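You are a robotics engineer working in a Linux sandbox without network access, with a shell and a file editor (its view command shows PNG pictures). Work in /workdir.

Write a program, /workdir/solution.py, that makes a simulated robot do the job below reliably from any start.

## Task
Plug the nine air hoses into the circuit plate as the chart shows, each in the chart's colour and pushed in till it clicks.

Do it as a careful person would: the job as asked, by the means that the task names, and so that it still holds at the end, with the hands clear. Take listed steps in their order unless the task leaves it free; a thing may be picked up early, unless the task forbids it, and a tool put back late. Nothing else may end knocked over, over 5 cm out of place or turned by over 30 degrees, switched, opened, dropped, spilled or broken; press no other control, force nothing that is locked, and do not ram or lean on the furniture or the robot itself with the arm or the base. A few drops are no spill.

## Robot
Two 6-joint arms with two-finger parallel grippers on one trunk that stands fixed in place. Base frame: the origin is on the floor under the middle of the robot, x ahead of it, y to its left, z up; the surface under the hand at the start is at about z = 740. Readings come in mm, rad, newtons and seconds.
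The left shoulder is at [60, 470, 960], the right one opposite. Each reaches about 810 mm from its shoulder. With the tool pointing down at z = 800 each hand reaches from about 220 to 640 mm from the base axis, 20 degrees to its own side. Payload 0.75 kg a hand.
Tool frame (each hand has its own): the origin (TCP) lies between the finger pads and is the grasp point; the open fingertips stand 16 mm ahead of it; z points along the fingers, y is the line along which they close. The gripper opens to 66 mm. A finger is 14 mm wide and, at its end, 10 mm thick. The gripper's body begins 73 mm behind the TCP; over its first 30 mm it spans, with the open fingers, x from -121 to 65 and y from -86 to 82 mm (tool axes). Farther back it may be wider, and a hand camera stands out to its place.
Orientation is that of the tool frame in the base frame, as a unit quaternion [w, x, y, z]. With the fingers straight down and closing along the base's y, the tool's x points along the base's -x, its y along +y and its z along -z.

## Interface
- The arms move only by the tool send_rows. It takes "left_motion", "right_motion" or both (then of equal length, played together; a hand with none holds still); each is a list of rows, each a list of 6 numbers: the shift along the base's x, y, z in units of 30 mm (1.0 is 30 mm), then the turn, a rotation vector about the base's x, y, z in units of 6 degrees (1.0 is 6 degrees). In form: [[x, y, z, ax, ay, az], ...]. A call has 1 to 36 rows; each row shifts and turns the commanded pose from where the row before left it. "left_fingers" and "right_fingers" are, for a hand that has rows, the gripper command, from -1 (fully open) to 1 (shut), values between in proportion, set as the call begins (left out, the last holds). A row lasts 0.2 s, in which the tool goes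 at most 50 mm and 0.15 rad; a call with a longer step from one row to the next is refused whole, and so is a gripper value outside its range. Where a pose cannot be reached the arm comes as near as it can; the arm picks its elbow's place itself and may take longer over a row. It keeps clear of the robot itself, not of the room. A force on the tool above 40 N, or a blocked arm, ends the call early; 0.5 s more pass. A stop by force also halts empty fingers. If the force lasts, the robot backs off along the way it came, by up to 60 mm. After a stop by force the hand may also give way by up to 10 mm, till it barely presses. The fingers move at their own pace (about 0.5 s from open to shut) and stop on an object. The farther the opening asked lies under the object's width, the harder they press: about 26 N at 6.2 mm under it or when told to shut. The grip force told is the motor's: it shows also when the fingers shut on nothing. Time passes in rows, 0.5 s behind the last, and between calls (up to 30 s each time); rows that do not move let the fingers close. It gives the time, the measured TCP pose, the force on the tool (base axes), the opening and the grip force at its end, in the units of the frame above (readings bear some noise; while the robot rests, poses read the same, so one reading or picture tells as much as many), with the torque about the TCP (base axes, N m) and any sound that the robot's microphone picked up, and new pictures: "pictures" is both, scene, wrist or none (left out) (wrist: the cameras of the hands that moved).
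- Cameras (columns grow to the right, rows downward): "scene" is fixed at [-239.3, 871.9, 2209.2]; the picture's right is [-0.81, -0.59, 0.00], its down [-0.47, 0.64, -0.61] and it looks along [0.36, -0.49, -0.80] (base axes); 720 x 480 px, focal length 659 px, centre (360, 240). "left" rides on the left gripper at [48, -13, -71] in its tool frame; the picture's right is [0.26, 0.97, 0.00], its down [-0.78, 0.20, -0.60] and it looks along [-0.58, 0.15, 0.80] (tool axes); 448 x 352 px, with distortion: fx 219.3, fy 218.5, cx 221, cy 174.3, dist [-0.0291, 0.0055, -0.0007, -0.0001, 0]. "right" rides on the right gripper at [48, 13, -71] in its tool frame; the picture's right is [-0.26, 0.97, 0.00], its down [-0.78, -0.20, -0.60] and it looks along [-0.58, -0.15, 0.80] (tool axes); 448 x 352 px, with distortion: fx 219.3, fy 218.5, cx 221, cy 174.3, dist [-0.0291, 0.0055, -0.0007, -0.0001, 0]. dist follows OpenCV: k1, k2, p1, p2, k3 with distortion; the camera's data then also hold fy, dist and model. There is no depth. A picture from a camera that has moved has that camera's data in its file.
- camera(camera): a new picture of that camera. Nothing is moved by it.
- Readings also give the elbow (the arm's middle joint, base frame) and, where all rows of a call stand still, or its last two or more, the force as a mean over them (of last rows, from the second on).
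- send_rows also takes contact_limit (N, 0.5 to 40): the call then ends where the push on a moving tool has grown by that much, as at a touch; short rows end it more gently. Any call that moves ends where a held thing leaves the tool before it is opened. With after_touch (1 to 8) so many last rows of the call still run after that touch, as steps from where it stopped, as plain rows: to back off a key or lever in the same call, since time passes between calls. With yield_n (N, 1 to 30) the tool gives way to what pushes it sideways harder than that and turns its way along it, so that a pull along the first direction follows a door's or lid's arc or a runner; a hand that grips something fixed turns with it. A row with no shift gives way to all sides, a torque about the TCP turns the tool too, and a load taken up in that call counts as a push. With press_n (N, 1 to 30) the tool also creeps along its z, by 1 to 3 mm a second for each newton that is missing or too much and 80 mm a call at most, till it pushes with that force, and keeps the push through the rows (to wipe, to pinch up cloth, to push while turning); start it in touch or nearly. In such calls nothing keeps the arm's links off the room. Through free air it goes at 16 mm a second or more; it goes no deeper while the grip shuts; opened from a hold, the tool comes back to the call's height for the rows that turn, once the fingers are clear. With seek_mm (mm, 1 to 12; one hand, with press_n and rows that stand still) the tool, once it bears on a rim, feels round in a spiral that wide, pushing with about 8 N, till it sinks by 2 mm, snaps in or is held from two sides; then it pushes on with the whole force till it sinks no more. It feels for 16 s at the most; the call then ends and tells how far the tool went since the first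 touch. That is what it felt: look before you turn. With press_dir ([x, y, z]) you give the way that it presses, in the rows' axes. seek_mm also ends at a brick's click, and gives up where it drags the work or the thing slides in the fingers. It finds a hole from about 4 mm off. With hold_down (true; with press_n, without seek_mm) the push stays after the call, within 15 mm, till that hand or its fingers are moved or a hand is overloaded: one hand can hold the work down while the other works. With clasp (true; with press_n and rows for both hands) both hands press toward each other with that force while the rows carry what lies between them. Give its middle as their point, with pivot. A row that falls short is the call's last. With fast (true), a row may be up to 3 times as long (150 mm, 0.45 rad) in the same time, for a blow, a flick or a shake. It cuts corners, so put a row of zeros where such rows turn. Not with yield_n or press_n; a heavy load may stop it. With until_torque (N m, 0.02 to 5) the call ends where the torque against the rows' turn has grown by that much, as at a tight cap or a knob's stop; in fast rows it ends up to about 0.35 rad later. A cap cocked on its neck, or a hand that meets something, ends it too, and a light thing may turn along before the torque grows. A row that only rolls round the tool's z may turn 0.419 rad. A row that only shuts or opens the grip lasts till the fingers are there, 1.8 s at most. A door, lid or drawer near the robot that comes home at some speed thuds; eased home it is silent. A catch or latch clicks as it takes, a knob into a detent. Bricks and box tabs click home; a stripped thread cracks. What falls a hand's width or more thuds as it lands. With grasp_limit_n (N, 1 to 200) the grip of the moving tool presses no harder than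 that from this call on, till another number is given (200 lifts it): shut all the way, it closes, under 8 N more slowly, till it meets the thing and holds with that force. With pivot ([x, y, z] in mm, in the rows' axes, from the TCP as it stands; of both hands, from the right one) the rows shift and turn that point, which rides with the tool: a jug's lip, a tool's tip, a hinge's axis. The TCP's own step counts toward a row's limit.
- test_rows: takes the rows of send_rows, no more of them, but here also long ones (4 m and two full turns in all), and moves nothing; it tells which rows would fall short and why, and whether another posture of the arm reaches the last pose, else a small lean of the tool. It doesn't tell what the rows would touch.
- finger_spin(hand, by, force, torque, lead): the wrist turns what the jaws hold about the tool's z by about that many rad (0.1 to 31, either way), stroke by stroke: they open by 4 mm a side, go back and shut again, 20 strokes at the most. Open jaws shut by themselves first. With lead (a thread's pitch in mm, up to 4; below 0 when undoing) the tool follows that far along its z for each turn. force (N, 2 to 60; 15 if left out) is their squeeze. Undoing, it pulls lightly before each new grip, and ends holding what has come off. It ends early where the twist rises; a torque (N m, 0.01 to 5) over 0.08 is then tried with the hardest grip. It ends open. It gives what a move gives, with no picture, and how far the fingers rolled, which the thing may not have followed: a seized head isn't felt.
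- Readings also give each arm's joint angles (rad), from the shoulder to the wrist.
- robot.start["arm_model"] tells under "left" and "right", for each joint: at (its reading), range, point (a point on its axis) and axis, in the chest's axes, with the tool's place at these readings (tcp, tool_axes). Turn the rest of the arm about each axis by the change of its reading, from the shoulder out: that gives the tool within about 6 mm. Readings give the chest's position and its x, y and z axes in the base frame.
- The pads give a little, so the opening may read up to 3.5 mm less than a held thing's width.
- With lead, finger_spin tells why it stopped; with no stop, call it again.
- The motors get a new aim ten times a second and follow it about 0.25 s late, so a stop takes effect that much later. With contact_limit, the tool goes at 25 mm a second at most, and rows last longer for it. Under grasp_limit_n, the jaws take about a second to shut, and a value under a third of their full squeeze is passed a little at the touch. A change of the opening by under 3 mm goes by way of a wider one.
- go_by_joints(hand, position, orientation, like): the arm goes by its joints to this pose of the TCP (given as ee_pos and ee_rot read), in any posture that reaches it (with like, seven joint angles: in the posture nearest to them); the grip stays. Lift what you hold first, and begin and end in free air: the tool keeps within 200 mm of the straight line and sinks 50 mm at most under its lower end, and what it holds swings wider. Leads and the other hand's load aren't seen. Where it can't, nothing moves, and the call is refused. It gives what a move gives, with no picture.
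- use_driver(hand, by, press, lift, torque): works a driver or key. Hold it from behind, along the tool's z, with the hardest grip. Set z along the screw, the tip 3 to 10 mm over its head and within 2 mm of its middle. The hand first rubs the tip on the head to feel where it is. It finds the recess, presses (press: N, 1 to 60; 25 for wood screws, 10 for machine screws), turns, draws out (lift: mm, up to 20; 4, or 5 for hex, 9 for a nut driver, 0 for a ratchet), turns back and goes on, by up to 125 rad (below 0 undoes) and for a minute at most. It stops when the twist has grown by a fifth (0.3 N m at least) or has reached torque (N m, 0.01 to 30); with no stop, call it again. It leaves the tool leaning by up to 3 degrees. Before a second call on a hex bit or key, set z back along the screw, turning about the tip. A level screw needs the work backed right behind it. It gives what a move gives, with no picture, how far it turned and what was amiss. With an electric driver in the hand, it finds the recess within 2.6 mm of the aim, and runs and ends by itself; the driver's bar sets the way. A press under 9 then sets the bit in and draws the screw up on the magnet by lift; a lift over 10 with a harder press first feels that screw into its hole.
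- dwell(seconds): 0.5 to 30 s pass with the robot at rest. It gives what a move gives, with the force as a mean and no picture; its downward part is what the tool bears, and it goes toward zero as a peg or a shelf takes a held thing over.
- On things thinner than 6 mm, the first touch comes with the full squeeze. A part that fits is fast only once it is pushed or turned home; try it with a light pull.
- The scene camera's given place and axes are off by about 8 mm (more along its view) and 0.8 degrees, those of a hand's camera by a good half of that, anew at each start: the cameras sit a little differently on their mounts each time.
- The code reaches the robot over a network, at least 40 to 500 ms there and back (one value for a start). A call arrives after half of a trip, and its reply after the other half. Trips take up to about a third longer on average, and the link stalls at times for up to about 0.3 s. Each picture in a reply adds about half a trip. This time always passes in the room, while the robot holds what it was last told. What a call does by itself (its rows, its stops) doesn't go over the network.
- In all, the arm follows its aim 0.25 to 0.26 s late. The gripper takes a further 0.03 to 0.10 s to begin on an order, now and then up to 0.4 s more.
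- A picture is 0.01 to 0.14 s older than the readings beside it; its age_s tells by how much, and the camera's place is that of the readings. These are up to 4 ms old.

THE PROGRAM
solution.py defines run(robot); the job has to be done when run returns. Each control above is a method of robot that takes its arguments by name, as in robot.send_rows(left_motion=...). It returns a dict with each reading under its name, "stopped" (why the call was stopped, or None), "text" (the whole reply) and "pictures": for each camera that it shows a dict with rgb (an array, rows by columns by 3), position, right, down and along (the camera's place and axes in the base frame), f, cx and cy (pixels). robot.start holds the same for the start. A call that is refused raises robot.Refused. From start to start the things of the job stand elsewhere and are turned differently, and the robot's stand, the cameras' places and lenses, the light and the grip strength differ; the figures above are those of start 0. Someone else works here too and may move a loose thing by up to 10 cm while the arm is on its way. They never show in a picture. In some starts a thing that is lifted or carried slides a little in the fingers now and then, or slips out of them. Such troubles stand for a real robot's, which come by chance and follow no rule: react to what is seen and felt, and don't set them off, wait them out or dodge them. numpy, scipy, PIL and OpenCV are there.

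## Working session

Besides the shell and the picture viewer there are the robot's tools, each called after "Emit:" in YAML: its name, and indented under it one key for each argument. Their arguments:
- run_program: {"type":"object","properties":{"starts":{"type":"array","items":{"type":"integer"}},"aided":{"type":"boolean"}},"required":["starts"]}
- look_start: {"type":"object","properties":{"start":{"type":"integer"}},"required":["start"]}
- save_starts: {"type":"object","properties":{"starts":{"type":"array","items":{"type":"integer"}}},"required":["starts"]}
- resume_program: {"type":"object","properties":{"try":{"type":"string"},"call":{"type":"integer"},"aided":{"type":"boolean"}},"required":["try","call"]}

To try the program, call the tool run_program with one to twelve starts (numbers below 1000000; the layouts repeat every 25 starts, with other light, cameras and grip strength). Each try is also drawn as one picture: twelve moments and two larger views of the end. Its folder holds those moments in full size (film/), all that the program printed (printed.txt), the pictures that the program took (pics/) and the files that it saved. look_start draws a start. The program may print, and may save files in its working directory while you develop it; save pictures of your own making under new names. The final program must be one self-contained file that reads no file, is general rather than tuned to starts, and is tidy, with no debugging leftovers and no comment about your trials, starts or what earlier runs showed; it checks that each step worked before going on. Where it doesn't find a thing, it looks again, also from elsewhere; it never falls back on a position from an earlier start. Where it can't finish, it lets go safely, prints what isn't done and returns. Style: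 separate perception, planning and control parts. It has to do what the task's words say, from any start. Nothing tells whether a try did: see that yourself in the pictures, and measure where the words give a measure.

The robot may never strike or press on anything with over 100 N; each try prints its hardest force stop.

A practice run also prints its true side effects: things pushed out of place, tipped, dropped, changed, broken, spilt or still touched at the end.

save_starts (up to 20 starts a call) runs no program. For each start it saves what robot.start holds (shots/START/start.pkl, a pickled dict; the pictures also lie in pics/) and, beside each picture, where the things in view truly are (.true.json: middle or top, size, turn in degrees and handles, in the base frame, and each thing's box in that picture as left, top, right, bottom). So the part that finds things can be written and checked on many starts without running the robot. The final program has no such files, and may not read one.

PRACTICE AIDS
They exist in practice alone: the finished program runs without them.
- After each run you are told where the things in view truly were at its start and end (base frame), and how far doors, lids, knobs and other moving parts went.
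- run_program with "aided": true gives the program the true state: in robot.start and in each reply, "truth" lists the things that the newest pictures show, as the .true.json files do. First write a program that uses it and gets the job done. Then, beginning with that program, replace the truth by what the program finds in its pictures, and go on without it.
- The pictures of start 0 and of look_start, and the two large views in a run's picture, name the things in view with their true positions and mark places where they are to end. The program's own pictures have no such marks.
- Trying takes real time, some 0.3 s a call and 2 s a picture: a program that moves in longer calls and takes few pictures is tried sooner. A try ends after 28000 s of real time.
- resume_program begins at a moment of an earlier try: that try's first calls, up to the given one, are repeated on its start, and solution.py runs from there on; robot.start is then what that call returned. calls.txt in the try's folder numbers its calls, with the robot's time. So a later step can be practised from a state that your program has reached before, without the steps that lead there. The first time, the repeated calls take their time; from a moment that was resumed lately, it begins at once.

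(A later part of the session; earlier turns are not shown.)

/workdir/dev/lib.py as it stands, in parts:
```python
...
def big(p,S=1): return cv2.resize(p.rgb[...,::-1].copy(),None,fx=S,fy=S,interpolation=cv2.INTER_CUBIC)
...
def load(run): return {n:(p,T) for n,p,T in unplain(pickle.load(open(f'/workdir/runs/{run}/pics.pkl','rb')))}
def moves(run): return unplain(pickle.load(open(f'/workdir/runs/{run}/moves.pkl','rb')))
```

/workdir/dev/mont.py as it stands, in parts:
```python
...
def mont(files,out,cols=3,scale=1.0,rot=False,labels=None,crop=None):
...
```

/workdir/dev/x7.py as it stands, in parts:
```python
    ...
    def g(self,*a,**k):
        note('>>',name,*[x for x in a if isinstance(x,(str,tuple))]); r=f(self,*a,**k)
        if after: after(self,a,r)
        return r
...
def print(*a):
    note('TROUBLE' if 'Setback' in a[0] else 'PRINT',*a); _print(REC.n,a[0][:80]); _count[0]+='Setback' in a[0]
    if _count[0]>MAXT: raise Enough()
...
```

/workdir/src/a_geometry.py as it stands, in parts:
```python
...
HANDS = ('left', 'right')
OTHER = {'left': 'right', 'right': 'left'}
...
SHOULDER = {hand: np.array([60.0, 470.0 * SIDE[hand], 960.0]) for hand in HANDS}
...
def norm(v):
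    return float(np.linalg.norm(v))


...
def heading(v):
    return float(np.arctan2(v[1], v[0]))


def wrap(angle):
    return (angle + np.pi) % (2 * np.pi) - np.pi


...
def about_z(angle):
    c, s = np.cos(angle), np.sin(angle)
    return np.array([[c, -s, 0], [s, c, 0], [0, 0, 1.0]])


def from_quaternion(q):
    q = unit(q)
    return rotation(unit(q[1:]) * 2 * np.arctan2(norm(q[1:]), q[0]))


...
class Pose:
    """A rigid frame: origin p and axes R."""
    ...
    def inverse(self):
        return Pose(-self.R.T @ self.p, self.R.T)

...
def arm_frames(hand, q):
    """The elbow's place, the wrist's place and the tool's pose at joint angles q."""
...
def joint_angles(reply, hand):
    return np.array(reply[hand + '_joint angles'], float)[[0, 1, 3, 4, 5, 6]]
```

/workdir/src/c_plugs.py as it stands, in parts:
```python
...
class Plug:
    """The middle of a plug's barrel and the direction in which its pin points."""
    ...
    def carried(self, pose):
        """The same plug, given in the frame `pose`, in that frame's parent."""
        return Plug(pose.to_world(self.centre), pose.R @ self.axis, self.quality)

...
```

View /workdir/v/m.png

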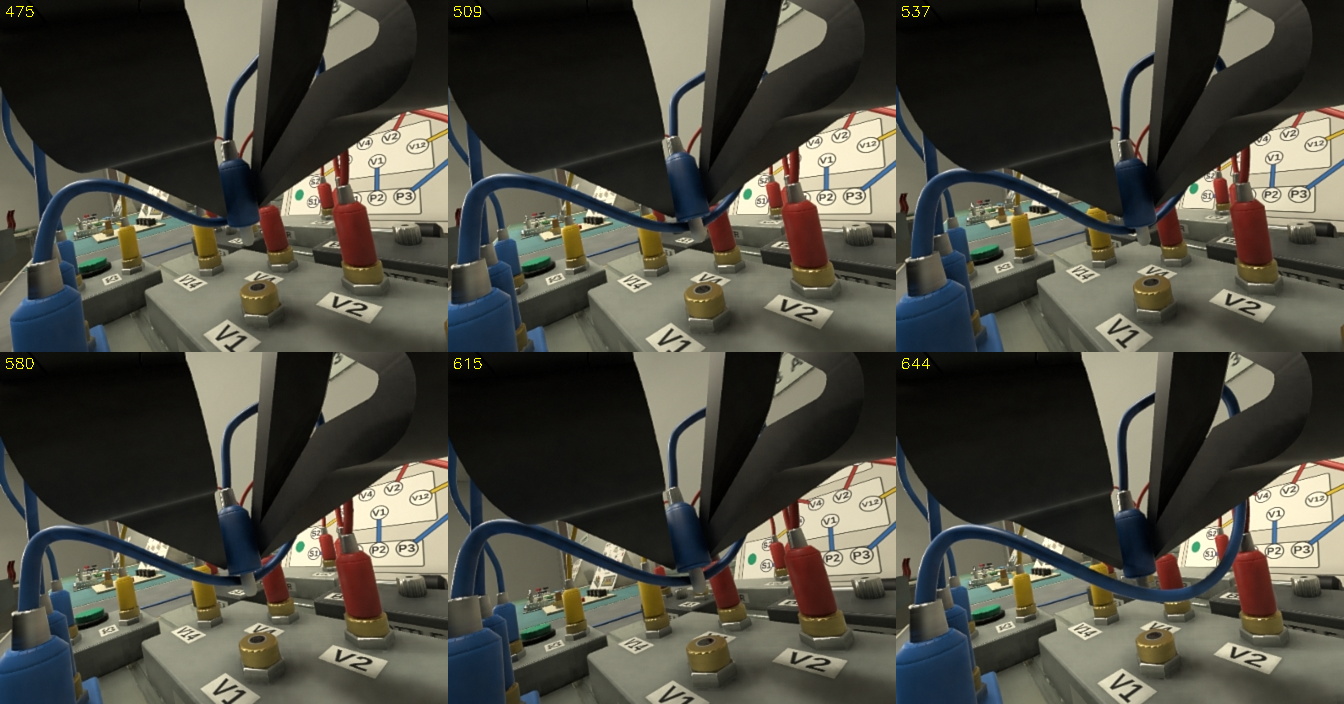

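```bash
cd /workdir; export OMP_NUM_THREADS=1 OPENBLAS_NUM_THREADS=1; cat > dev/t41.py <<'EOF'
exec(open('/workdir/dev/lib.py').read())
import re
# twist of each hose, from the recorded moves
for run in sys.argv[1:]:
    M=moves(run); log=open(f'/workdir/runs/{run}/log.txt').read().split('\n'); n=0; begins=[]; seats=[]
    for l in log:
        m=re.match(r'(\d+) ',l)
        if m: n=int(m[1])
        if '>> begin' in l: begins.append((n,l.split('begin')[1]))
        if 'SEATED' in l: seats.append((n,l.split()[2],l.split()[3],l.split()[4]))
    out=[]
    for (a,name),(b,_) in zip(begins,begins[1:]+[(10**6,'')]):
        pose={}; w={h:66 for h in HANDS}; ends=None; T=0; hist=[]; lo=hi=0
        byn={}
        for k,h,cmd,o,kw in M:
            if a<k<=b: byn.setdefault(k,[]).append((h,o))
        anchored=None
        for k in sorted(byn):
            for h,o in byn[k]:
                pose[h]=Pose(o[h+'_ee_pos'],from_quaternion(o[h+'_ee_rot'])); w[h]=o[h+'_width']
            hold=[h for h in HANDS if 1.2<w[h]<16]
            psi={h:heading(pose[h].R[:,1]) for h in pose}
            s=[x for x in seats if x[0]==k]
            if anchored is None:
                if len(hold)<2: ends=None; continue
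                lam=heading(pose['right'].p-pose['left'].p)
                if ends is None: T=0; lo=hi=0
                else: T+=2*wrap(lam-ends[0])-sum(wrap(psi[h]-ends[1][h]) for h in HANDS)
                ends=(lam,psi)
                if s: anchored=pose[s[0][2]].p; first=s[0][2]; cur=OTHER[first]; hist.append(f'{s[0][1]}{first[0]}#{s[0][3]} az{np.degrees(wrap(psi[first]-np.pi/2)):.0f} T{np.degrees(T):.0f}'); ends=(heading(pose[cur].p-anchored),psi)
            else:
                if cur not in hold and hold: cur=hold[0]; ends=(heading(pose[cur].p-anchored),psi); hist.append(f'ho T{np.degrees(T):.0f}')
                lam=heading(pose[cur].p-anchored); T+=2*wrap(lam-ends[0])-wrap(psi[cur]-ends[1][cur]); ends=(lam,psi)
                if s: hist.append(f'{s[0][1]}{s[0][2][0]}#{s[0][3]} az{np.degrees(wrap(psi[cur]-np.pi/2)):.0f} T{np.degrees(T):.0f}'); break
        out.append(' '.join(hist))
    print(run); print('\n'.join('   '+o for o in out))
EOF
python3 dev/t41.py 023_start51 023_start57 023_start58 023_start75 023_start68 023_start73
```

```text
023_start51
   C1l#0 az-97 T-88 A2r#0 az90 T-120
   B2r#0 az48 T-79 C2l#0 az-11 T-104
   V2l#0 az-18 T41 B1r#2 az39 T109
   A1l#3 az-32 T-54 V4r#0 az-19 T0
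   V14r#0 az46 T48 S2l#0 az-54 T54
   P1r#0 az93 T-51 S1l#0 az-93 T-7
   P2r#1 az93 T-115 ho T-328 V1r#0 az64 T-170
   R2r#0 az127 T192 ho T190 V12r#0 az48 T52
   R1r#1 az41 T63 ho T182 P3r#1 az86 T111
023_start57
   A2r#0 az89 T-101 C1l#0 az-87 T-113
   C2r#0 az82 T171 B2l#1 az-46 T231
   V2l#0 az-72 T93 B1r#0 az30 T164
   A1l#0 az-36 T-56 V4r#0 az-19 T-5
   S2l#0 az-60 T50 V14r#0 az38 T56
   P1r#0 az53 T8 S1l#0 az-68 T27
   P2r#0 az54 T-98 ho T-364 V1r#0 az61 T-133
   V12r#0 az38 T6 ho T204
023_start58
   A2r#0 az64 T-103 C1l#1 az-61 T-114
   C2r#0 az64 T135 ho T205 B2r#0 az94 T285
   V2r#0 az42 T-39 ho T60 B1r#1 az41 T-127
   A1l#0 az-25 T-127 ho T-396 ho T-273 V4r#3 az-17 T-66
   S2l#0 az-39 T29 V14r#1 az35 T43
   P1r#0 az49 T-12 S1l#0 az-54 T-11
   P2l#0 az-19 T41 V1r#0 az64 T92
   V12r#0 az115 T124 ho T133 R2r#0 az26 T408
   P3r#1 az43 T-47
023_start75
   C1l#0 az-102 T-90 A2r#0 az27 T-76
   B2r#0 az49 T-75 C2l#0 az-12 T-103
   V2l#1 az-20 T40 B1r#1 az41 T110
   A1l#0 az-33 T10 V4r#0 az-18 T67
   S2l#0 az-57 T62 V14r#1 az41 T72
   P1r#0 az86 T-9 S1l#0 az-86 T1
   P2r#0 az86 T-90 ho T414 ho T338 ho T373 ho T299 ho T340 V1r#0 az64 T514
   V12r#1 az48 T-25 ho T236 R2r#0 az40 T462
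   R1r#0 az41 T68 ho T189 P3r#0 az86 T119
   
023_start68
   C1l#0 az-76 T-162 ho T-171 A2l#0 az-23 T-234
   C2r#0 az49 T218 B2l#0 az-37 T336
   V2l#0 az-67 T115 B1r#0 az45 T148
   V4r#0 az-21 T61 A1l#0 az1 T-14
   S2l#0 az-48 T-15 V14r#0 az-14 T37
   P1r#0 az50 T-63 S1l#0 az-47 T-69
   P2l#0 az-6 T39 V1r#0 az59 T77
   V12r#0 az108 T133 ho T193 R2r#0 az116 T328
   P3l#0 az-21 T16 R1r#0 az20 T38
023_start73
   C1l#0 az-101 T-108 A2r#0 az88 T-146
   B2r#0 az57 T-17 C2l#0 az-11 T-47
   V2l#0 az-86 T163 B1r#1 az43 T177
   A1l#1 az-35 T-108 V4r#2 az-17 T-36
   S2l#1 az-58 T35 V14r#0 az43 T99
   P1r#0 az87 T-2 S1l#0 az-88 T31
   P2r#0 az88 T-109 ho T-346 V1r#0 az65 T-154
   R2r#0 az72 T105 ho T205 V12r#1 az50 T82
   R1r#0 az43 T56 ho T186 P3r#0 az88 T113
```

```bash
cd /workdir; export OMP_NUM_THREADS=1 OPENBLAS_NUM_THREADS=1; cat > dev/v3.py <<'EOF'
exec(open('/workdir/dev/lib.py').read())
ims=[];names=[]
for run in sys.argv[1:]:
    P=load(run); ns=sorted(P)[-5:]
    for n in (ns[0],ns[2],ns[3]): ims.append(big(P[n][0])); names.append(run[-2:]+':'+str(n))
mont(ims,'v/m.png',3,1,True,names)
EOF
python3 dev/v3.py 023_start51 023_start68 023_start73
```

```text
(no output)
```

View /workdir/v/m.png

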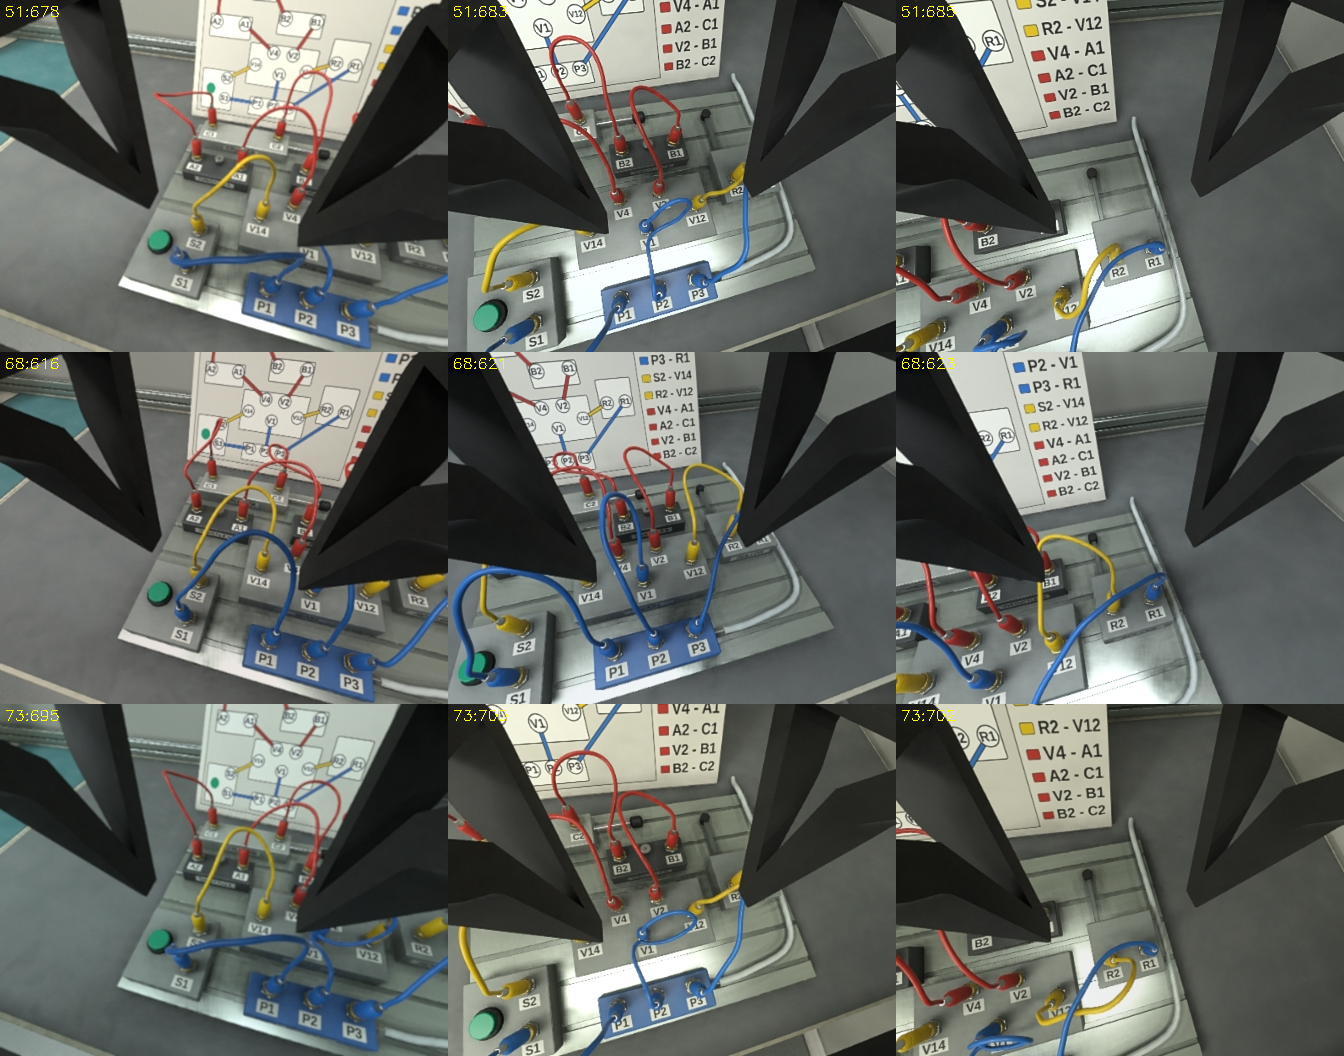

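```bash
cd /workdir; export OMP_NUM_THREADS=1 OPENBLAS_NUM_THREADS=1; grep -hE "leant|would meet" runs/0[12]*/log.txt | sed -e 's/.*send_rows t=[0-9.]* //' | cut -c1-60,95-330 | head -40; cat > dev/t42.py <<'EOF'
exec(open('/workdir/dev/lib.py').read())
import re
rows=[]
for run in sorted(glob.glob('/workdir/runs/023_*')):
    run=os.path.basename(run)
    if not os.path.exists(f'/workdir/runs/{run}/moves.pkl'): continue
    bad={int(l.split()[0]):('leant' if 'leant' in l else 'meet') for l in open(f'/workdir/runs/{run}/log.txt') if ('leant' in l or 'would meet' in l) and l[0].isdigit()}
    for n,h,cmd,o,k in moves(run):
        q=joint_angles(o,h); e,w,T=arm_frames(h,q); rows.append((norm((w-SHOULDER[h])[:2]),run,n,h,bad.get(n,''),q,w,T.p,e))
rows.sort(key=lambda r:r[0])
for r in rows[:45]: print(f'{r[0]:4.0f}',*r[1:5],r[5],r[6].round(),r[7].round(),r[8].round())
print(np.percentile([r[0] for r in rows],[1,2,5,10]))
EOF
python3 dev/t42.py
```

```text
left n=8 p=[285.7, -108.7, 817.5] F=[-2.5, 9.7, 13.5] w=12.5ached as far as the arm can': "row 1 (row 1: the arm would meet the robot's body; short by 4.0 mm and 0.017 rad)"}
left n=10 p=[285.7, -108.7, 817.5] F=[-2.8, 8.6, 13.0] w=12.oached as far as the arm can': "row 1 (row 1: the arm would meet the robot's body; short by 5.0 mm and 0.017 rad)"}
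left n=11 p=[285.7, -108.7, 817.5] F=[-2.6, 8.4, 12.5] w=12.oached as far as the arm can': "row 1 (row 1: the arm would meet the robot's body; short by 5.0 mm and 0.017 rad)"}
left n=11 p=[285.7, -108.7, 817.5] F=[-2.1, 9.8, 12.3] w=12.oached as far as the arm can': "row 1 (row 1: the arm would meet the robot's body; short by 5.0 mm and 0.017 rad)"}
left n=6 p=[284.9, -105.8, 809.1] F=[1.6, -11.2, -4.6] w=26.oached as far as the arm can': "row 2 (row 2: the arm would meet the robot's body; short by 10.0 mm and 0.0 rad)"}
left n=2 p=[283.6, -65.5, 819.5] F=[-0.3, 0.4, 11.8] w=12.3 ched as far as the arm can': "row 2 (row 2: the arm would meet the robot's body; short by 3.0 mm and 0.0 rad)"}
left n=10 p=[283.6, -65.5, 818.7] F=[-2.6, 5.4, 15.9] w=12.3ached as far as the arm can': "row 2 (row 2: the arm would meet the robot's body; short by 6.0 mm and 0.017 rad)"}
left n=5 p=[283.6, -65.5, 818.6] F=[-1.1, 4.5, 16.3] w=12.3 ched as far as the arm can': "row 1 (row 1: the arm would meet the robot's body; short by 6.0 mm and 0.017 rad)"}
left n=11 p=[283.6, -65.5, 818.6] F=[-0.9, 4.9, 16.3] w=12.3ached as far as the arm can': "row 1 (row 1: the arm would meet the robot's body; short by 6.0 mm and 0.017 rad)"}
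left n=11 p=[283.6, -65.5, 818.6] F=[-2.5, 3.8, 15.5] w=12.3ached as far as the arm can': "row 1 (row 1: the arm would meet the robot's body; short by 6.0 mm and 0.017 rad)"}
left n=6 p=[283.8, -60.8, 800.3] F=[0.5, -3.7, -0.4] w=26.8 ched as far as the arm can': "row 2 (row 2: the arm would meet the robot's body; short by 9.0 mm and 0.0 rad)"}
left n=6 p=[282.4, -58.6, 802.9] F=[3.8, -3.1, -5.2] w=26.8 ched as far as the arm can': "row 1 (row 1: the arm would meet the robot's body; short by 8.0 mm and 0.017 rad)"}
left n=3 p=[278.9, -115.2, 821.0] F=[-1.8, 3.7, 7.7] w=12.2 ched as far as the arm can': "row 3 (row 3: the arm would meet the robot's body; short by 3.0 mm and 0.0 rad)"}
left n=9 p=[278.9, -115.2, 821.0] F=[-1.3, 3.8, 6.3] w=12.2 ched as far as the arm can': "row 1 (row 1: the arm would meet the robot's body; short by 5.0 mm and 0.0 rad)"}
left n=3 p=[278.3, -117.7, 820.3] F=[-2.0, 7.5, 4.7] w=12.2 ched as far as the arm can': "row 3 (row 3: the arm would meet the robot's body; short by 3.0 mm and 0.0 rad)"}
left n=4 p=[278.4, -117.8, 820.3] F=[-1.8, 8.9, 4.5] w=12.2 ched as far as the arm can': "row 1 (row 1: the arm would meet the robot's body; short by 4.0 mm and 0.0 rad)"}
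left n=10 p=[278.4, -117.9, 820.3] F=[-0.6, 7.6, 4.2] w=12.2ached as far as the arm can': "row 1 (row 1: the arm would meet the robot's body; short by 6.0 mm and 0.017 rad)"}
left n=3 p=[278.0, -112.6, 820.9] F=[-0.6, 0.5, 2.1] w=12.2 ched as far as the arm can': "row 3 (row 3: the arm would meet the robot's body; short by 4.0 mm and 0.0 rad)"}
left n=3 p=[278.0, -112.6, 820.7] F=[-0.9, 1.1, 2.3] w=12.2 ched as far as the arm can': "row 1 (row 1: the arm would meet the robot's body; short by 4.0 mm and 0.0 rad)"}
left n=9 p=[278.0, -112.5, 820.4] F=[-0.1, 1.9, 1.8] w=12.2 ched as far as the arm can': "row 1 (row 1: the arm would meet the robot's body; short by 6.0 mm and 0.017 rad)"}
left n=3 p=[280.8, -114.3, 819.5] F=[-1.6, 9.6, 3.4] w=12.2 ched as far as the arm can': "row 2 (row 2: the arm would meet the robot's body; short by 5.0 mm and 0.017 rad)"}
left n=9 p=[280.8, -114.4, 819.4] F=[-1.1, 9.2, 2.7] w=12.2 ched as far as the arm can': "row 1 (row 1: the arm would meet the robot's body; short by 6.0 mm and 0.017 rad)"}
left n=3 p=[275.8, -118.1, 820.3] F=[-1.3, 3.4, 2.1] w=12.2 ched as far as the arm can': "row 2 (row 2: the arm would meet the robot's body; short by 4.0 mm and 0.0 rad)"}
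left n=9 p=[275.8, -118.1, 820.2] F=[-0.8, 4.2, 3.6] w=12.2 ched as far as the arm can': "row 1 (row 1: the arm would meet the robot's body; short by 6.0 mm and 0.017 rad)"}
left n=2 p=[276.6, -114.9, 821.3] F=[-0.4, -1.1, 1.3] w=12.2ached as far as the arm can': "row 1 (row 1: the arm would meet the robot's body; short by 4.0 mm and 0.0 rad)"}
left n=9 p=[276.6, -114.8, 821.0] F=[0.3, -0.6, 1.0] w=12.2 ched as far as the arm can': "row 1 (row 1: the arm would meet the robot's body; short by 5.0 mm and 0.017 rad)"}
left n=3 p=[274.2, -112.2, 821.5] F=[-0.2, -0.4, 2.7] w=12.2ached as far as the arm can': "row 3 (row 3: the arm would meet the robot's body; short by 3.0 mm and 0.0 rad)"}
left n=3 p=[274.2, -112.1, 821.2] F=[-0.4, -0.9, 1.2] w=12.2ached as far as the arm can': "row 1 (row 1: the arm would meet the robot's body; short by 4.0 mm and 0.0 rad)"}
left n=9 p=[274.2, -112.1, 820.7] F=[-0.4, -0.8, 2.9] w=12.2ached as far as the arm can': "row 1 (row 1: the arm would meet the robot's body; short by 6.0 mm and 0.017 rad)"}
left n=8 p=[274.3, -72.4, 823.7] F=[0.5, -0.3, 1.4] w=12.2  hed as far as the arm can': "row 1 (row 1: the arm would meet the robot's body; short by 3.0 mm and 0.0 rad)"}
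left n=3 p=[274.1, -76.0, 824.9] F=[-1.0, 8.3, 3.1] w=12.2  hed as far as the arm can': "row 1 (row 1: the arm would meet the robot's body; short by 4.0 mm and 0.0 rad)"}
left n=3 p=[274.2, -75.8, 824.2] F=[-1.4, 7.4, 2.6] w=12.2  hed as far as the arm can': "row 1 (row 1: the arm would meet the robot's body; short by 5.0 mm and 0.0 rad)"}
left n=4 p=[274.2, -75.9, 824.2] F=[-0.9, 6.2, 3.0] w=12.2  hed as far as the arm can': "row 1 (row 1: the arm would meet the robot's body; short by 5.0 mm and 0.0 rad)"}
left n=10 p=[274.3, -76.0, 824.1] F=[-1.6, 6.3, 2.4] w=12.2 ched as far as the arm can': "row 1 (row 1: the arm would meet the robot's body; short by 6.0 mm and 0.017 rad)"}
left n=3 p=[274.9, -73.0, 824.1] F=[-1.4, 8.0, 2.1] w=12.2  hed as far as the arm can': "row 1 (row 1: the arm would meet the robot's body; short by 3.0 mm and 0.0 rad)"}
left n=3 p=[274.9, -73.1, 824.1] F=[-1.1, 6.9, 2.3] w=12.2  hed as far as the arm can': "row 1 (row 1: the arm would meet the robot's body; short by 5.0 mm and 0.0 rad)"}
left n=9 p=[274.8, -73.2, 824.1] F=[-1.6, 7.5, 2.8] w=12.2  hed as far as the arm can': "row 1 (row 1: the arm would meet the robot's body; short by 6.0 mm and 0.017 rad)"}
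left n=2 p=[275.0, -74.7, 824.4] F=[0.3, 2.7, 2.1] w=12.2   ed as far as the arm can': "row 1 (row 1: the arm would meet the robot's body; short by 4.0 mm and 0.0 rad)"}
left n=3 p=[275.2, -74.5, 824.2] F=[-0.7, 0.5, 1.8] w=12.2  hed as far as the arm can': "row 1 (row 1: the arm would meet the robot's body; short by 5.0 mm and 0.0 rad)"}
left n=10 p=[275.1, -74.4, 823.9] F=[-1.3, 0.6, 2.6] w=12.2 ched as far as the arm can': "row 1 (row 1: the arm would meet the robot's body; short by 5.0 mm and 0.017 rad)"}
  72 023_start57 435 right leant [ 1.13 -0.85  2.96  2.38 -0.28 -2.28] [  90. -405. 1049.] [ 186. -290.  917.] [ -19. -639. 1203.]
  79 023_start60 673 right meet [ 0.84 -0.73  2.97 -1.11 -0.1   1.02] [ 113. -411. 1037.] [ 206. -278.  920.] [ -43. -586. 1223.]
  87 023_start58 719 right  [ 0.86 -0.79  2.9   0.48  0.13 -0.62] [ 117. -404. 1061.] [ 211. -276.  940.] [ -52. -600. 1213.]
  89 023_start58 737 right  [ 0.82 -0.78  2.89 -2.36 -0.15  2.24] [ 121. -405. 1062.] [ 213. -275.  942.] [ -56. -593. 1215.]
  92 023_start58 746 right  [ 0.85 -0.75  2.89 -2.34 -0.11  2.23] [ 121. -401. 1059.] [ 215. -271.  939.] [ -47. -590. 1220.]
  94 023_start58 729 right  [ 0.88 -0.76  2.87  0.51  0.1  -0.61] [ 120. -398. 1064.] [ 216. -268.  947.] [ -45. -596. 1218.]
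  96 023_start60 674 right  [ 0.79 -0.7   2.89 -1.35 -0.01  1.26] [ 128. -401. 1054.] [ 241. -284.  939.] [ -44. -576. 1228.]
  98 023_start57 438 right  [ 0.59 -0.44  2.97 -0.78 -0.45  0.54] [ 141. -415. 1011.] [ 235. -279.  899.] [  -2. -512. 1257.]
 101 023_start57 434 right  [ 1.1  -0.55  2.93  0.65 -0.24 -0.53] [ 106. -380. 1031.] [ 205. -248.  917.] [  12. -565. 1247.]
 102 023_start57 436 right leant [ 1.13 -0.55  2.92  0.73 -0.25 -0.58] [ 104. -378. 1031.] [ 203. -247.  918.] [  14. -566. 1247.]
 102 023_start57 431 right  [ 1.1  -0.55  2.92  0.65 -0.24 -0.53] [ 106. -379. 1031.] [ 205. -248.  917.] [  11. -565. 1247.]
 121 023_start75 626 right  [ 0.68 -0.17  2.92 -0.65 -0.91  0.18] [ 154. -394.  988.] [ 220. -217.  922.] [  65. -466. 1266.]
 123 023_start75 519 right  [ 0.65 -0.19  2.92 -0.72 -0.87  0.24] [ 158. -395.  991.] [ 221. -220.  921.] [  61. -469. 1266.]
 128 023_start75 456 right  [ 1.15 -0.56  2.79 -0.82 -0.08  0.73] [ 112. -353. 1062.] [ 168. -198.  950.] [  15. -571. 1245.]
 128 023_start60 679 right  [ 0.96 -0.43  2.85 -0.1  -0.26  0.07] [ 133. -365. 1032.] [ 224. -225.  922.] [  20. -527. 1258.]
 135 023_start58 725 right meet [ 1.19  0.23  2.88  0.53 -1.15 -0.52] [ 110. -344.  938.] [ 254. -230.  860.] [ 107. -352. 1238.]
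 136 023_start51 646 right  [ 0.47 -0.47  2.79 -1.42 -0.41  1.12] [ 181. -408. 1050.] [ 272. -273.  935.] [ -15. -508. 1254.]
 136 023_start58 713 right  [ 0.87 -0.38  2.83 -0.33 -0.25  0.21] [ 148. -366. 1030.] [ 239. -234.  911.] [  24. -512. 1261.]
 136 023_start58 718 right  [ 0.88 -0.38  2.83 -0.28 -0.25  0.16] [ 147. -365. 1030.] [ 239. -234.  910.] [  25. -512. 1261.]
 137 023_start58 716 right  [ 0.88 -0.38  2.83 -0.28 -0.25  0.16] [ 147. -365. 1030.] [ 239. -234.  910.] [  25. -512. 1261.]
 137 023_start58 736 right  [ 0.87 -0.37  2.83 -0.32 -0.25  0.2 ] [ 148. -365. 1029.] [ 239. -234.  909.] [  26. -510. 1261.]
 137 023_start58 742 right meet [ 1.19  0.22  2.88  0.54 -1.13 -0.55] [ 110. -342.  940.] [ 255. -229.  862.] [ 106. -354. 1239.]
 138 023_start58 733 right  [ 0.87 -0.37  2.82 -0.32 -0.25  0.21] [ 149. -365. 1030.] [ 240. -234.  909.] [  26. -510. 1261.]
 138 023_start58 723 right  [ 0.86 -0.38  2.82 -0.35 -0.23  0.24] [ 150. -365. 1031.] [ 240. -234.  910.] [  25. -511. 1261.]
 138 023_start58 740 right  [ 0.86 -0.37  2.82 -0.35 -0.24  0.23] [ 150. -365. 1031.] [ 241. -234.  910.] [  25. -511. 1261.]
 140 023_start58 743 right  [ 0.88 -0.36  2.81 -0.27 -0.24  0.17] [ 149. -362. 1030.] [ 240. -231.  909.] [  28. -508. 1262.]
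 140 023_start75 814 right  [ 0.45 -0.47  2.77 -1.46 -0.42  1.09] [ 187. -409. 1053.] [ 278. -275.  937.] [ -14. -505. 1255.]
 141 023_start58 745 right  [ 0.88 -0.36  2.81 -0.28 -0.24  0.17] [ 150. -362. 1030.] [ 241. -231.  910.] [  28. -509. 1262.]
 141 023_start58 726 right  [ 0.89 -0.36  2.81 -0.23 -0.24  0.14] [ 149. -361. 1031.] [ 242. -231.  912.] [  27. -510. 1261.]
 141 023_start58 728 right  [ 0.88 -0.37  2.81 -0.24 -0.24  0.14] [ 150. -361. 1032.] [ 243. -230.  913.] [  27. -510. 1261.]
 142 023_start51 448 right  [ 0.94 -0.36  2.81 -0.06 -0.27  0.04] [ 144. -356. 1032.] [ 239. -220.  920.] [  30. -511. 1261.]
 144 023_start55 650 right  [ 0.5  -0.44  2.77 -1.45 -0.37  1.15] [ 187. -402. 1051.] [ 277. -270.  930.] [  -6. -506. 1257.]
 144 023_start75 629 right  [ 0.9  -0.36  2.8  -0.24 -0.25  0.15] [ 150. -358. 1033.] [ 242. -223.  918.] [  28. -510. 1262.]
 144 023_start75 522 right  [ 0.89 -0.35  2.8  -0.24 -0.27  0.16] [ 151. -358. 1031.] [ 243. -224.  916.] [  30. -507. 1262.]
 144 023_start75 460 right  [ 0.89 -0.36  2.8  -0.24 -0.25  0.14] [ 151. -358. 1033.] [ 243. -224.  916.] [  29. -508. 1262.]
 145 023_start55 447 right  [ 0.94 -0.34  2.8  -0.15 -0.25  0.14] [ 146. -353. 1031.] [ 235. -219.  912.] [  33. -506. 1263.]
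 147 023_start73 666 right  [ 0.47 -0.43  2.76 -1.44 -0.38  1.07] [ 191. -403. 1052.] [ 283. -273.  932.] [  -4. -503. 1257.]
 150 023_start73 668 right  [ 0.71  0.09  2.84 -0.16 -0.97 -0.24] [ 174. -372.  960.] [ 296. -233.  884.] [ 126. -413. 1253.]
 151 023_start73 480 right  [ 0.9  -0.33  2.78 -0.27 -0.22  0.17] [ 154. -352. 1033.] [ 243. -221.  911.] [  34. -503. 1263.]
 153 023_start58 715 right meet [ 0.91 -0.19  2.8  -0.59  0.06  0.55] [ 155. -349. 1006.] [ 216. -281.  829.] [  62. -468. 1266.]
 156 023_start73 570 right  [ 0.45 -0.4   2.73 -1.45 -0.39  1.06] [ 200. -402. 1054.] [ 293. -272.  934.] [   3. -498. 1259.]
 166 023_start60 681 right  [ 1.11  0.13  2.78  0.23 -0.93 -0.2 ] [ 134. -322.  957.] [ 246. -178.  876.] [ 104. -381. 1249.]
 168 023_start75 452 right meet [ 1.25  0.31  2.77  0.1  -1.24 -0.14] [ 112. -310.  929.] [ 190. -133.  878.] [ 106. -330. 1228.]
 168 023_start75 816 right  [ 0.71 -0.04  2.77 -0.15 -0.62 -0.21] [ 188. -360.  989.] [ 307. -235.  888.] [  95. -440. 1262.]
 171 023_start57 441 right  [ 0.61 -0.02  2.76 -0.72 -0.57  0.56] [ 200. -372.  986.] [ 276. -233.  864.] [ 103. -440. 1261.]
[174.2  230.5  260.12 280.45]
```

```bash
cd /workdir; cat dev/t30.py; cat dev/ed.py; cp -r src dev/src_023
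```

```text
exec(open('/workdir/dev/t20.py').read().split("if __name__")[0])
x,y,yaw=LAY[int(sys.argv[1])]; G=grip_at([1.5,0,9.5],D(float(sys.argv[2]))); plate=Pose([x,y,792.5],about_z(D(yaw)))
@lru_cache(None)
def wc(seated,hand,name):
    w=ways_to(Scene(plate,seated),hand,name,G); return (w[0][0],np.degrees(w[0][1].azimuth)) if w else (999,0)
def hose(done,i):
    seated=frozenset(p for j in done for p in CHART[j][1:]); best=[]
    for (a,b),(h,k) in itertools.product(itertools.permutations(CHART[i][1:]),itertools.product(HANDS,repeat=2)):
        A,B=wc(seated,h,a),wc(seated|{a},k,b); best.append((A[0]+B[0]+6*(h==k),f'{h[0]}:{a}({A[1]:.0f},{A[0]:.0f}) {k[0]}:{b}({B[1]:.0f},{B[0]:.0f})'))
    return min(best)
res=[]
for perm in itertools.permutations(range(4,9)):
    done=[0,1,2,3]; tot=0; txt=[]
    for i in perm: c,t=hose(tuple(sorted(done)),i); tot+=c; txt.append(t); done.append(i)
    res.append((tot,perm,txt))
res.sort(); pickle.dump(res,open(f'dev/order_{sys.argv[1]}_{sys.argv[2]}.pkl','wb'))
for r in res[:5]: print(round(r[0]),r[1],' | '.join(r[2]))
def sub(path,old,new,count=1):
    path='/workdir/src/'+path if '/' not in path else path
    s=open(path).read(); assert old in s,(path,old); open(path,'w').write(s.replace(old,new) if count==0 else s.replace(old,new,count))
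def between(path,a,b,new):
    path='/workdir/src/'+path if '/' not in path else path
    s=open(path).read(); i=s.index(a); j=s.index(b,i) if b else len(s); open(path,'w').write(s[:i]+new+s[j:])
C,D_,E_,F='c_plugs.py','d_plan.py','e_control.py','f_job.py'
```

```bash
cd /workdir; export OMP_NUM_THREADS=1 OPENBLAS_NUM_THREADS=1; cat > dev/t43.py <<'EOF'
exec(open('/workdir/dev/lib.py').read())
import re
# hanging plug in the neck holder's frame, in anchored handovers
for run in sys.argv[1:]:
    P=load(run); n=0; anch=None; first=True; M=moves(run); free=None
    for l in open(f'/workdir/runs/{run}/log.txt'):
        m=re.match(r'(\d+) ',l)
        if m: n=int(m[1])
        if '>> begin' in l: anch=None; name=l.split('begin')[1].strip()
        if 'SEATED' in l and anch is None: anch=[o[h+'_ee_pos'] for k,h,c,o,_ in M if k==n][0]
        if '>> hand_over' in l: first=True
        if '# hanging [' in l:
            v=np.array(re.findall(r'-?\d+\.\d*',l)[:7],float); pl=Plug(v[:3],v[3:6])
            if anch is None: free=pl
            elif first:
                first=False; p,T=P[n]; H=T[OTHER[p.hand]]; g=pl.carried(H.inverse()); az=heading(H.R[:,1])-np.pi/2
                print(run[-2:],n,name[:22].ljust(22),'local',g.centre.round(),'fwd/left tilt',(pl.axis@about_z(az))[:2],'anchor fwd/left/up',((anch-H.p)@about_z(az)).round(),'q',v[6],'free tilt',free.axis[:2])
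EOF
python3 dev/t43.py 023_start51 023_start55 023_start57 023_start58 023_start60 023_start75 023_start68 023_start73
```

```text
51 449 blue ('P2', 'V1')      local [28. -1. 33.] fwd/left tilt [ 0.23 -0.06] anchor fwd/left/up [-68.   2. -77.] q 0.9 free tilt [-0.26 -0.38]
51 546 yellow ('R2', 'V12')   local [28.  2. 32.] fwd/left tilt [ 0.32 -0.03] anchor fwd/left/up [  8.  68. -85.] q 0.94 free tilt [-0.14 -0.48]
51 647 blue ('P3', 'R1')      local [31. -2. 34.] fwd/left tilt [ 0.19 -0.05] anchor fwd/left/up [ 53.  57. -99.] q 0.98 free tilt [-0.09 -0.34]
55 448 blue ('P2', 'V1')      local [27.  0. 37.] fwd/left tilt [0.23 0.07] anchor fwd/left/up [-86.  -0. -86.] q 0.81 free tilt [-0.41 -0.48]
55 570 yellow ('R2', 'V12')   local [30.  2. 31.] fwd/left tilt [-0.15  0.23] anchor fwd/left/up [ -8.  46. -88.] q 0.94 free tilt [-0.13 -0.44]
55 651 blue ('P3', 'R1')      local [33.  4. 31.] fwd/left tilt [0.09 0.21] anchor fwd/left/up [  48.   51. -107.] q 0.94 free tilt [-0.14 -0.46]
57 432 blue ('P2', 'V1')      local [ 19. -13.  31.] fwd/left tilt [-0.49  0.3 ] anchor fwd/left/up [-35.  91. -73.] q 0.71 free tilt [-0.21 -0.43]
57 440 blue ('P2', 'V1')      local [35.  2. 23.] fwd/left tilt [-0.03 -0.17] anchor fwd/left/up [-75.  58. -59.] q 0.73 free tilt [-0.21 -0.43]
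57 524 yellow ('R2', 'V12')   local [32.  5. 29.] fwd/left tilt [ 0.35 -0.02] anchor fwd/left/up [ 54.  42. -67.] q 0.98 free tilt [-0.03 -0.49]
58 126 red ('B2', 'C2')       local [37.  6. 26.] fwd/left tilt [ 0.23 -0.01] anchor fwd/left/up [ 54.  51. -89.] q 0.96 free tilt [-0.01 -0.01]
58 192 red ('V2', 'B1')       local [35.  1. 26.] fwd/left tilt [ 0.26 -0.01] anchor fwd/left/up [ 65. -23. -88.] q 0.98 free tilt [ 0.01 -0.06]
58 324 red ('V4', 'A1')       local [43.  1. 22.] fwd/left tilt [ 0.15 -0.23] anchor fwd/left/up [ -7.  70. -84.] q 0.98 free tilt [-0.37  0.17]
58 608 yellow ('R2', 'V12')   local [30.  1. 34.] fwd/left tilt [ 0.36 -0.07] anchor fwd/left/up [ 60.  56. -86.] q 0.96 free tilt [-0.14 -0.48]
58 623 yellow ('R2', 'V12')   local [32.  1. 34.] fwd/left tilt [ 0.37 -0.06] anchor fwd/left/up [ 59.  56. -86.] q 0.96 free tilt [-0.14 -0.48]
58 714 blue ('P3', 'R1')      local [40. 13. 87.] fwd/left tilt [0.04 0.73] anchor fwd/left/up [ 18.  87. -89.] q 0.54 free tilt [-0.42 -0.32]
58 724 blue ('P3', 'R1')      local [34. 12. 88.] fwd/left tilt [0.3  0.71] anchor fwd/left/up [ 18.  89. -88.] q 0.56 free tilt [-0.42 -0.32]
58 734 blue ('P3', 'R1')      local [75. 19. 33.] fwd/left tilt [-0.4   0.49] anchor fwd/left/up [ 18.  88. -88.] q 0.56 free tilt [-0.42 -0.32]
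58 741 blue ('P3', 'R1')      local [34. 10. 90.] fwd/left tilt [0.31 0.7 ] anchor fwd/left/up [ 18.  88. -89.] q 0.56 free tilt [-0.42 -0.32]
60 446 blue ('P2', 'V1')      local [36.  9. 28.] fwd/left tilt [0.18 0.06] anchor fwd/left/up [ 58.  42. -59.] q 0.75 free tilt [-0.11 -0.43]
60 544 yellow ('R2', 'V12')   local [ -0. -30.  45.] fwd/left tilt [-0.38  0.6 ] anchor fwd/left/up [ 37.  35. -72.] q 0.67 free tilt [ 0.   -0.46]
60 680 blue ('P3', 'R1')      local [33. -0. 28.] fwd/left tilt [-0.03  0.21] anchor fwd/left/up [  4.  51. -80.] q 0.85 free tilt [-0.21 -0.37]
75 451 blue ('P2', 'V1')      local [22. -6. 35.] fwd/left tilt [-0.29  0.41] anchor fwd/left/up [ 35.  68. -80.] q 0.92 free tilt [-0.29 -0.35]
75 461 blue ('P2', 'V1')      local [32.  3. 30.] fwd/left tilt [0.03 0.22] anchor fwd/left/up [-71.   0. -82.] q 0.96 free tilt [-0.29 -0.35]
75 523 blue ('P2', 'V1')      local [34.  3. 29.] fwd/left tilt [ 0.12 -0.05] anchor fwd/left/up [-71.   3. -82.] q 0.83 free tilt [-0.29 -0.35]
75 630 blue ('P2', 'V1')      local [34.  2. 31.] fwd/left tilt [ 0.17 -0.07] anchor fwd/left/up [-71.   1. -80.] q 0.96 free tilt [-0.29 -0.35]
75 732 yellow ('R2', 'V12')   local [24. -0. 32.] fwd/left tilt [0.29 0.02] anchor fwd/left/up [ 43.  55. -82.] q 1.0 free tilt [-0.12 -0.5 ]
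75 815 blue ('P3', 'R1')      local [33.  3. 32.] fwd/left tilt [0.08 0.21] anchor fwd/left/up [  52.   56. -102.] q 0.92 free tilt [-0.12 -0.47]
68 80 red ('A2', 'C1')       local [26. -1. 32.] fwd/left tilt [0.18 0.03] anchor fwd/left/up [ 67. -68. -80.] q 1.0 free tilt [-0.09  0.54]
68 535 yellow ('R2', 'V12')   local [28.  0. 32.] fwd/left tilt [0.11 0.1 ] anchor fwd/left/up [ 55.  80. -82.] q 1.0 free tilt [-0.16 -0.5 ]
73 481 blue ('P2', 'V1')      local [28. -1. 33.] fwd/left tilt [0.12 0.1 ] anchor fwd/left/up [-70.   3. -88.] q 0.81 free tilt [-0.32 -0.42]
73 571 yellow ('R2', 'V12')   local [33.  3. 33.] fwd/left tilt [0.22 0.01] anchor fwd/left/up [  16.   53. -111.] q 0.9 free tilt [-0.14 -0.45]
73 667 blue ('P3', 'R1')      local [28. -2. 34.] fwd/left tilt [-0.03  0.32] anchor fwd/left/up [  48.   56. -111.] q 0.96 free tilt [-0.14 -0.48]
```

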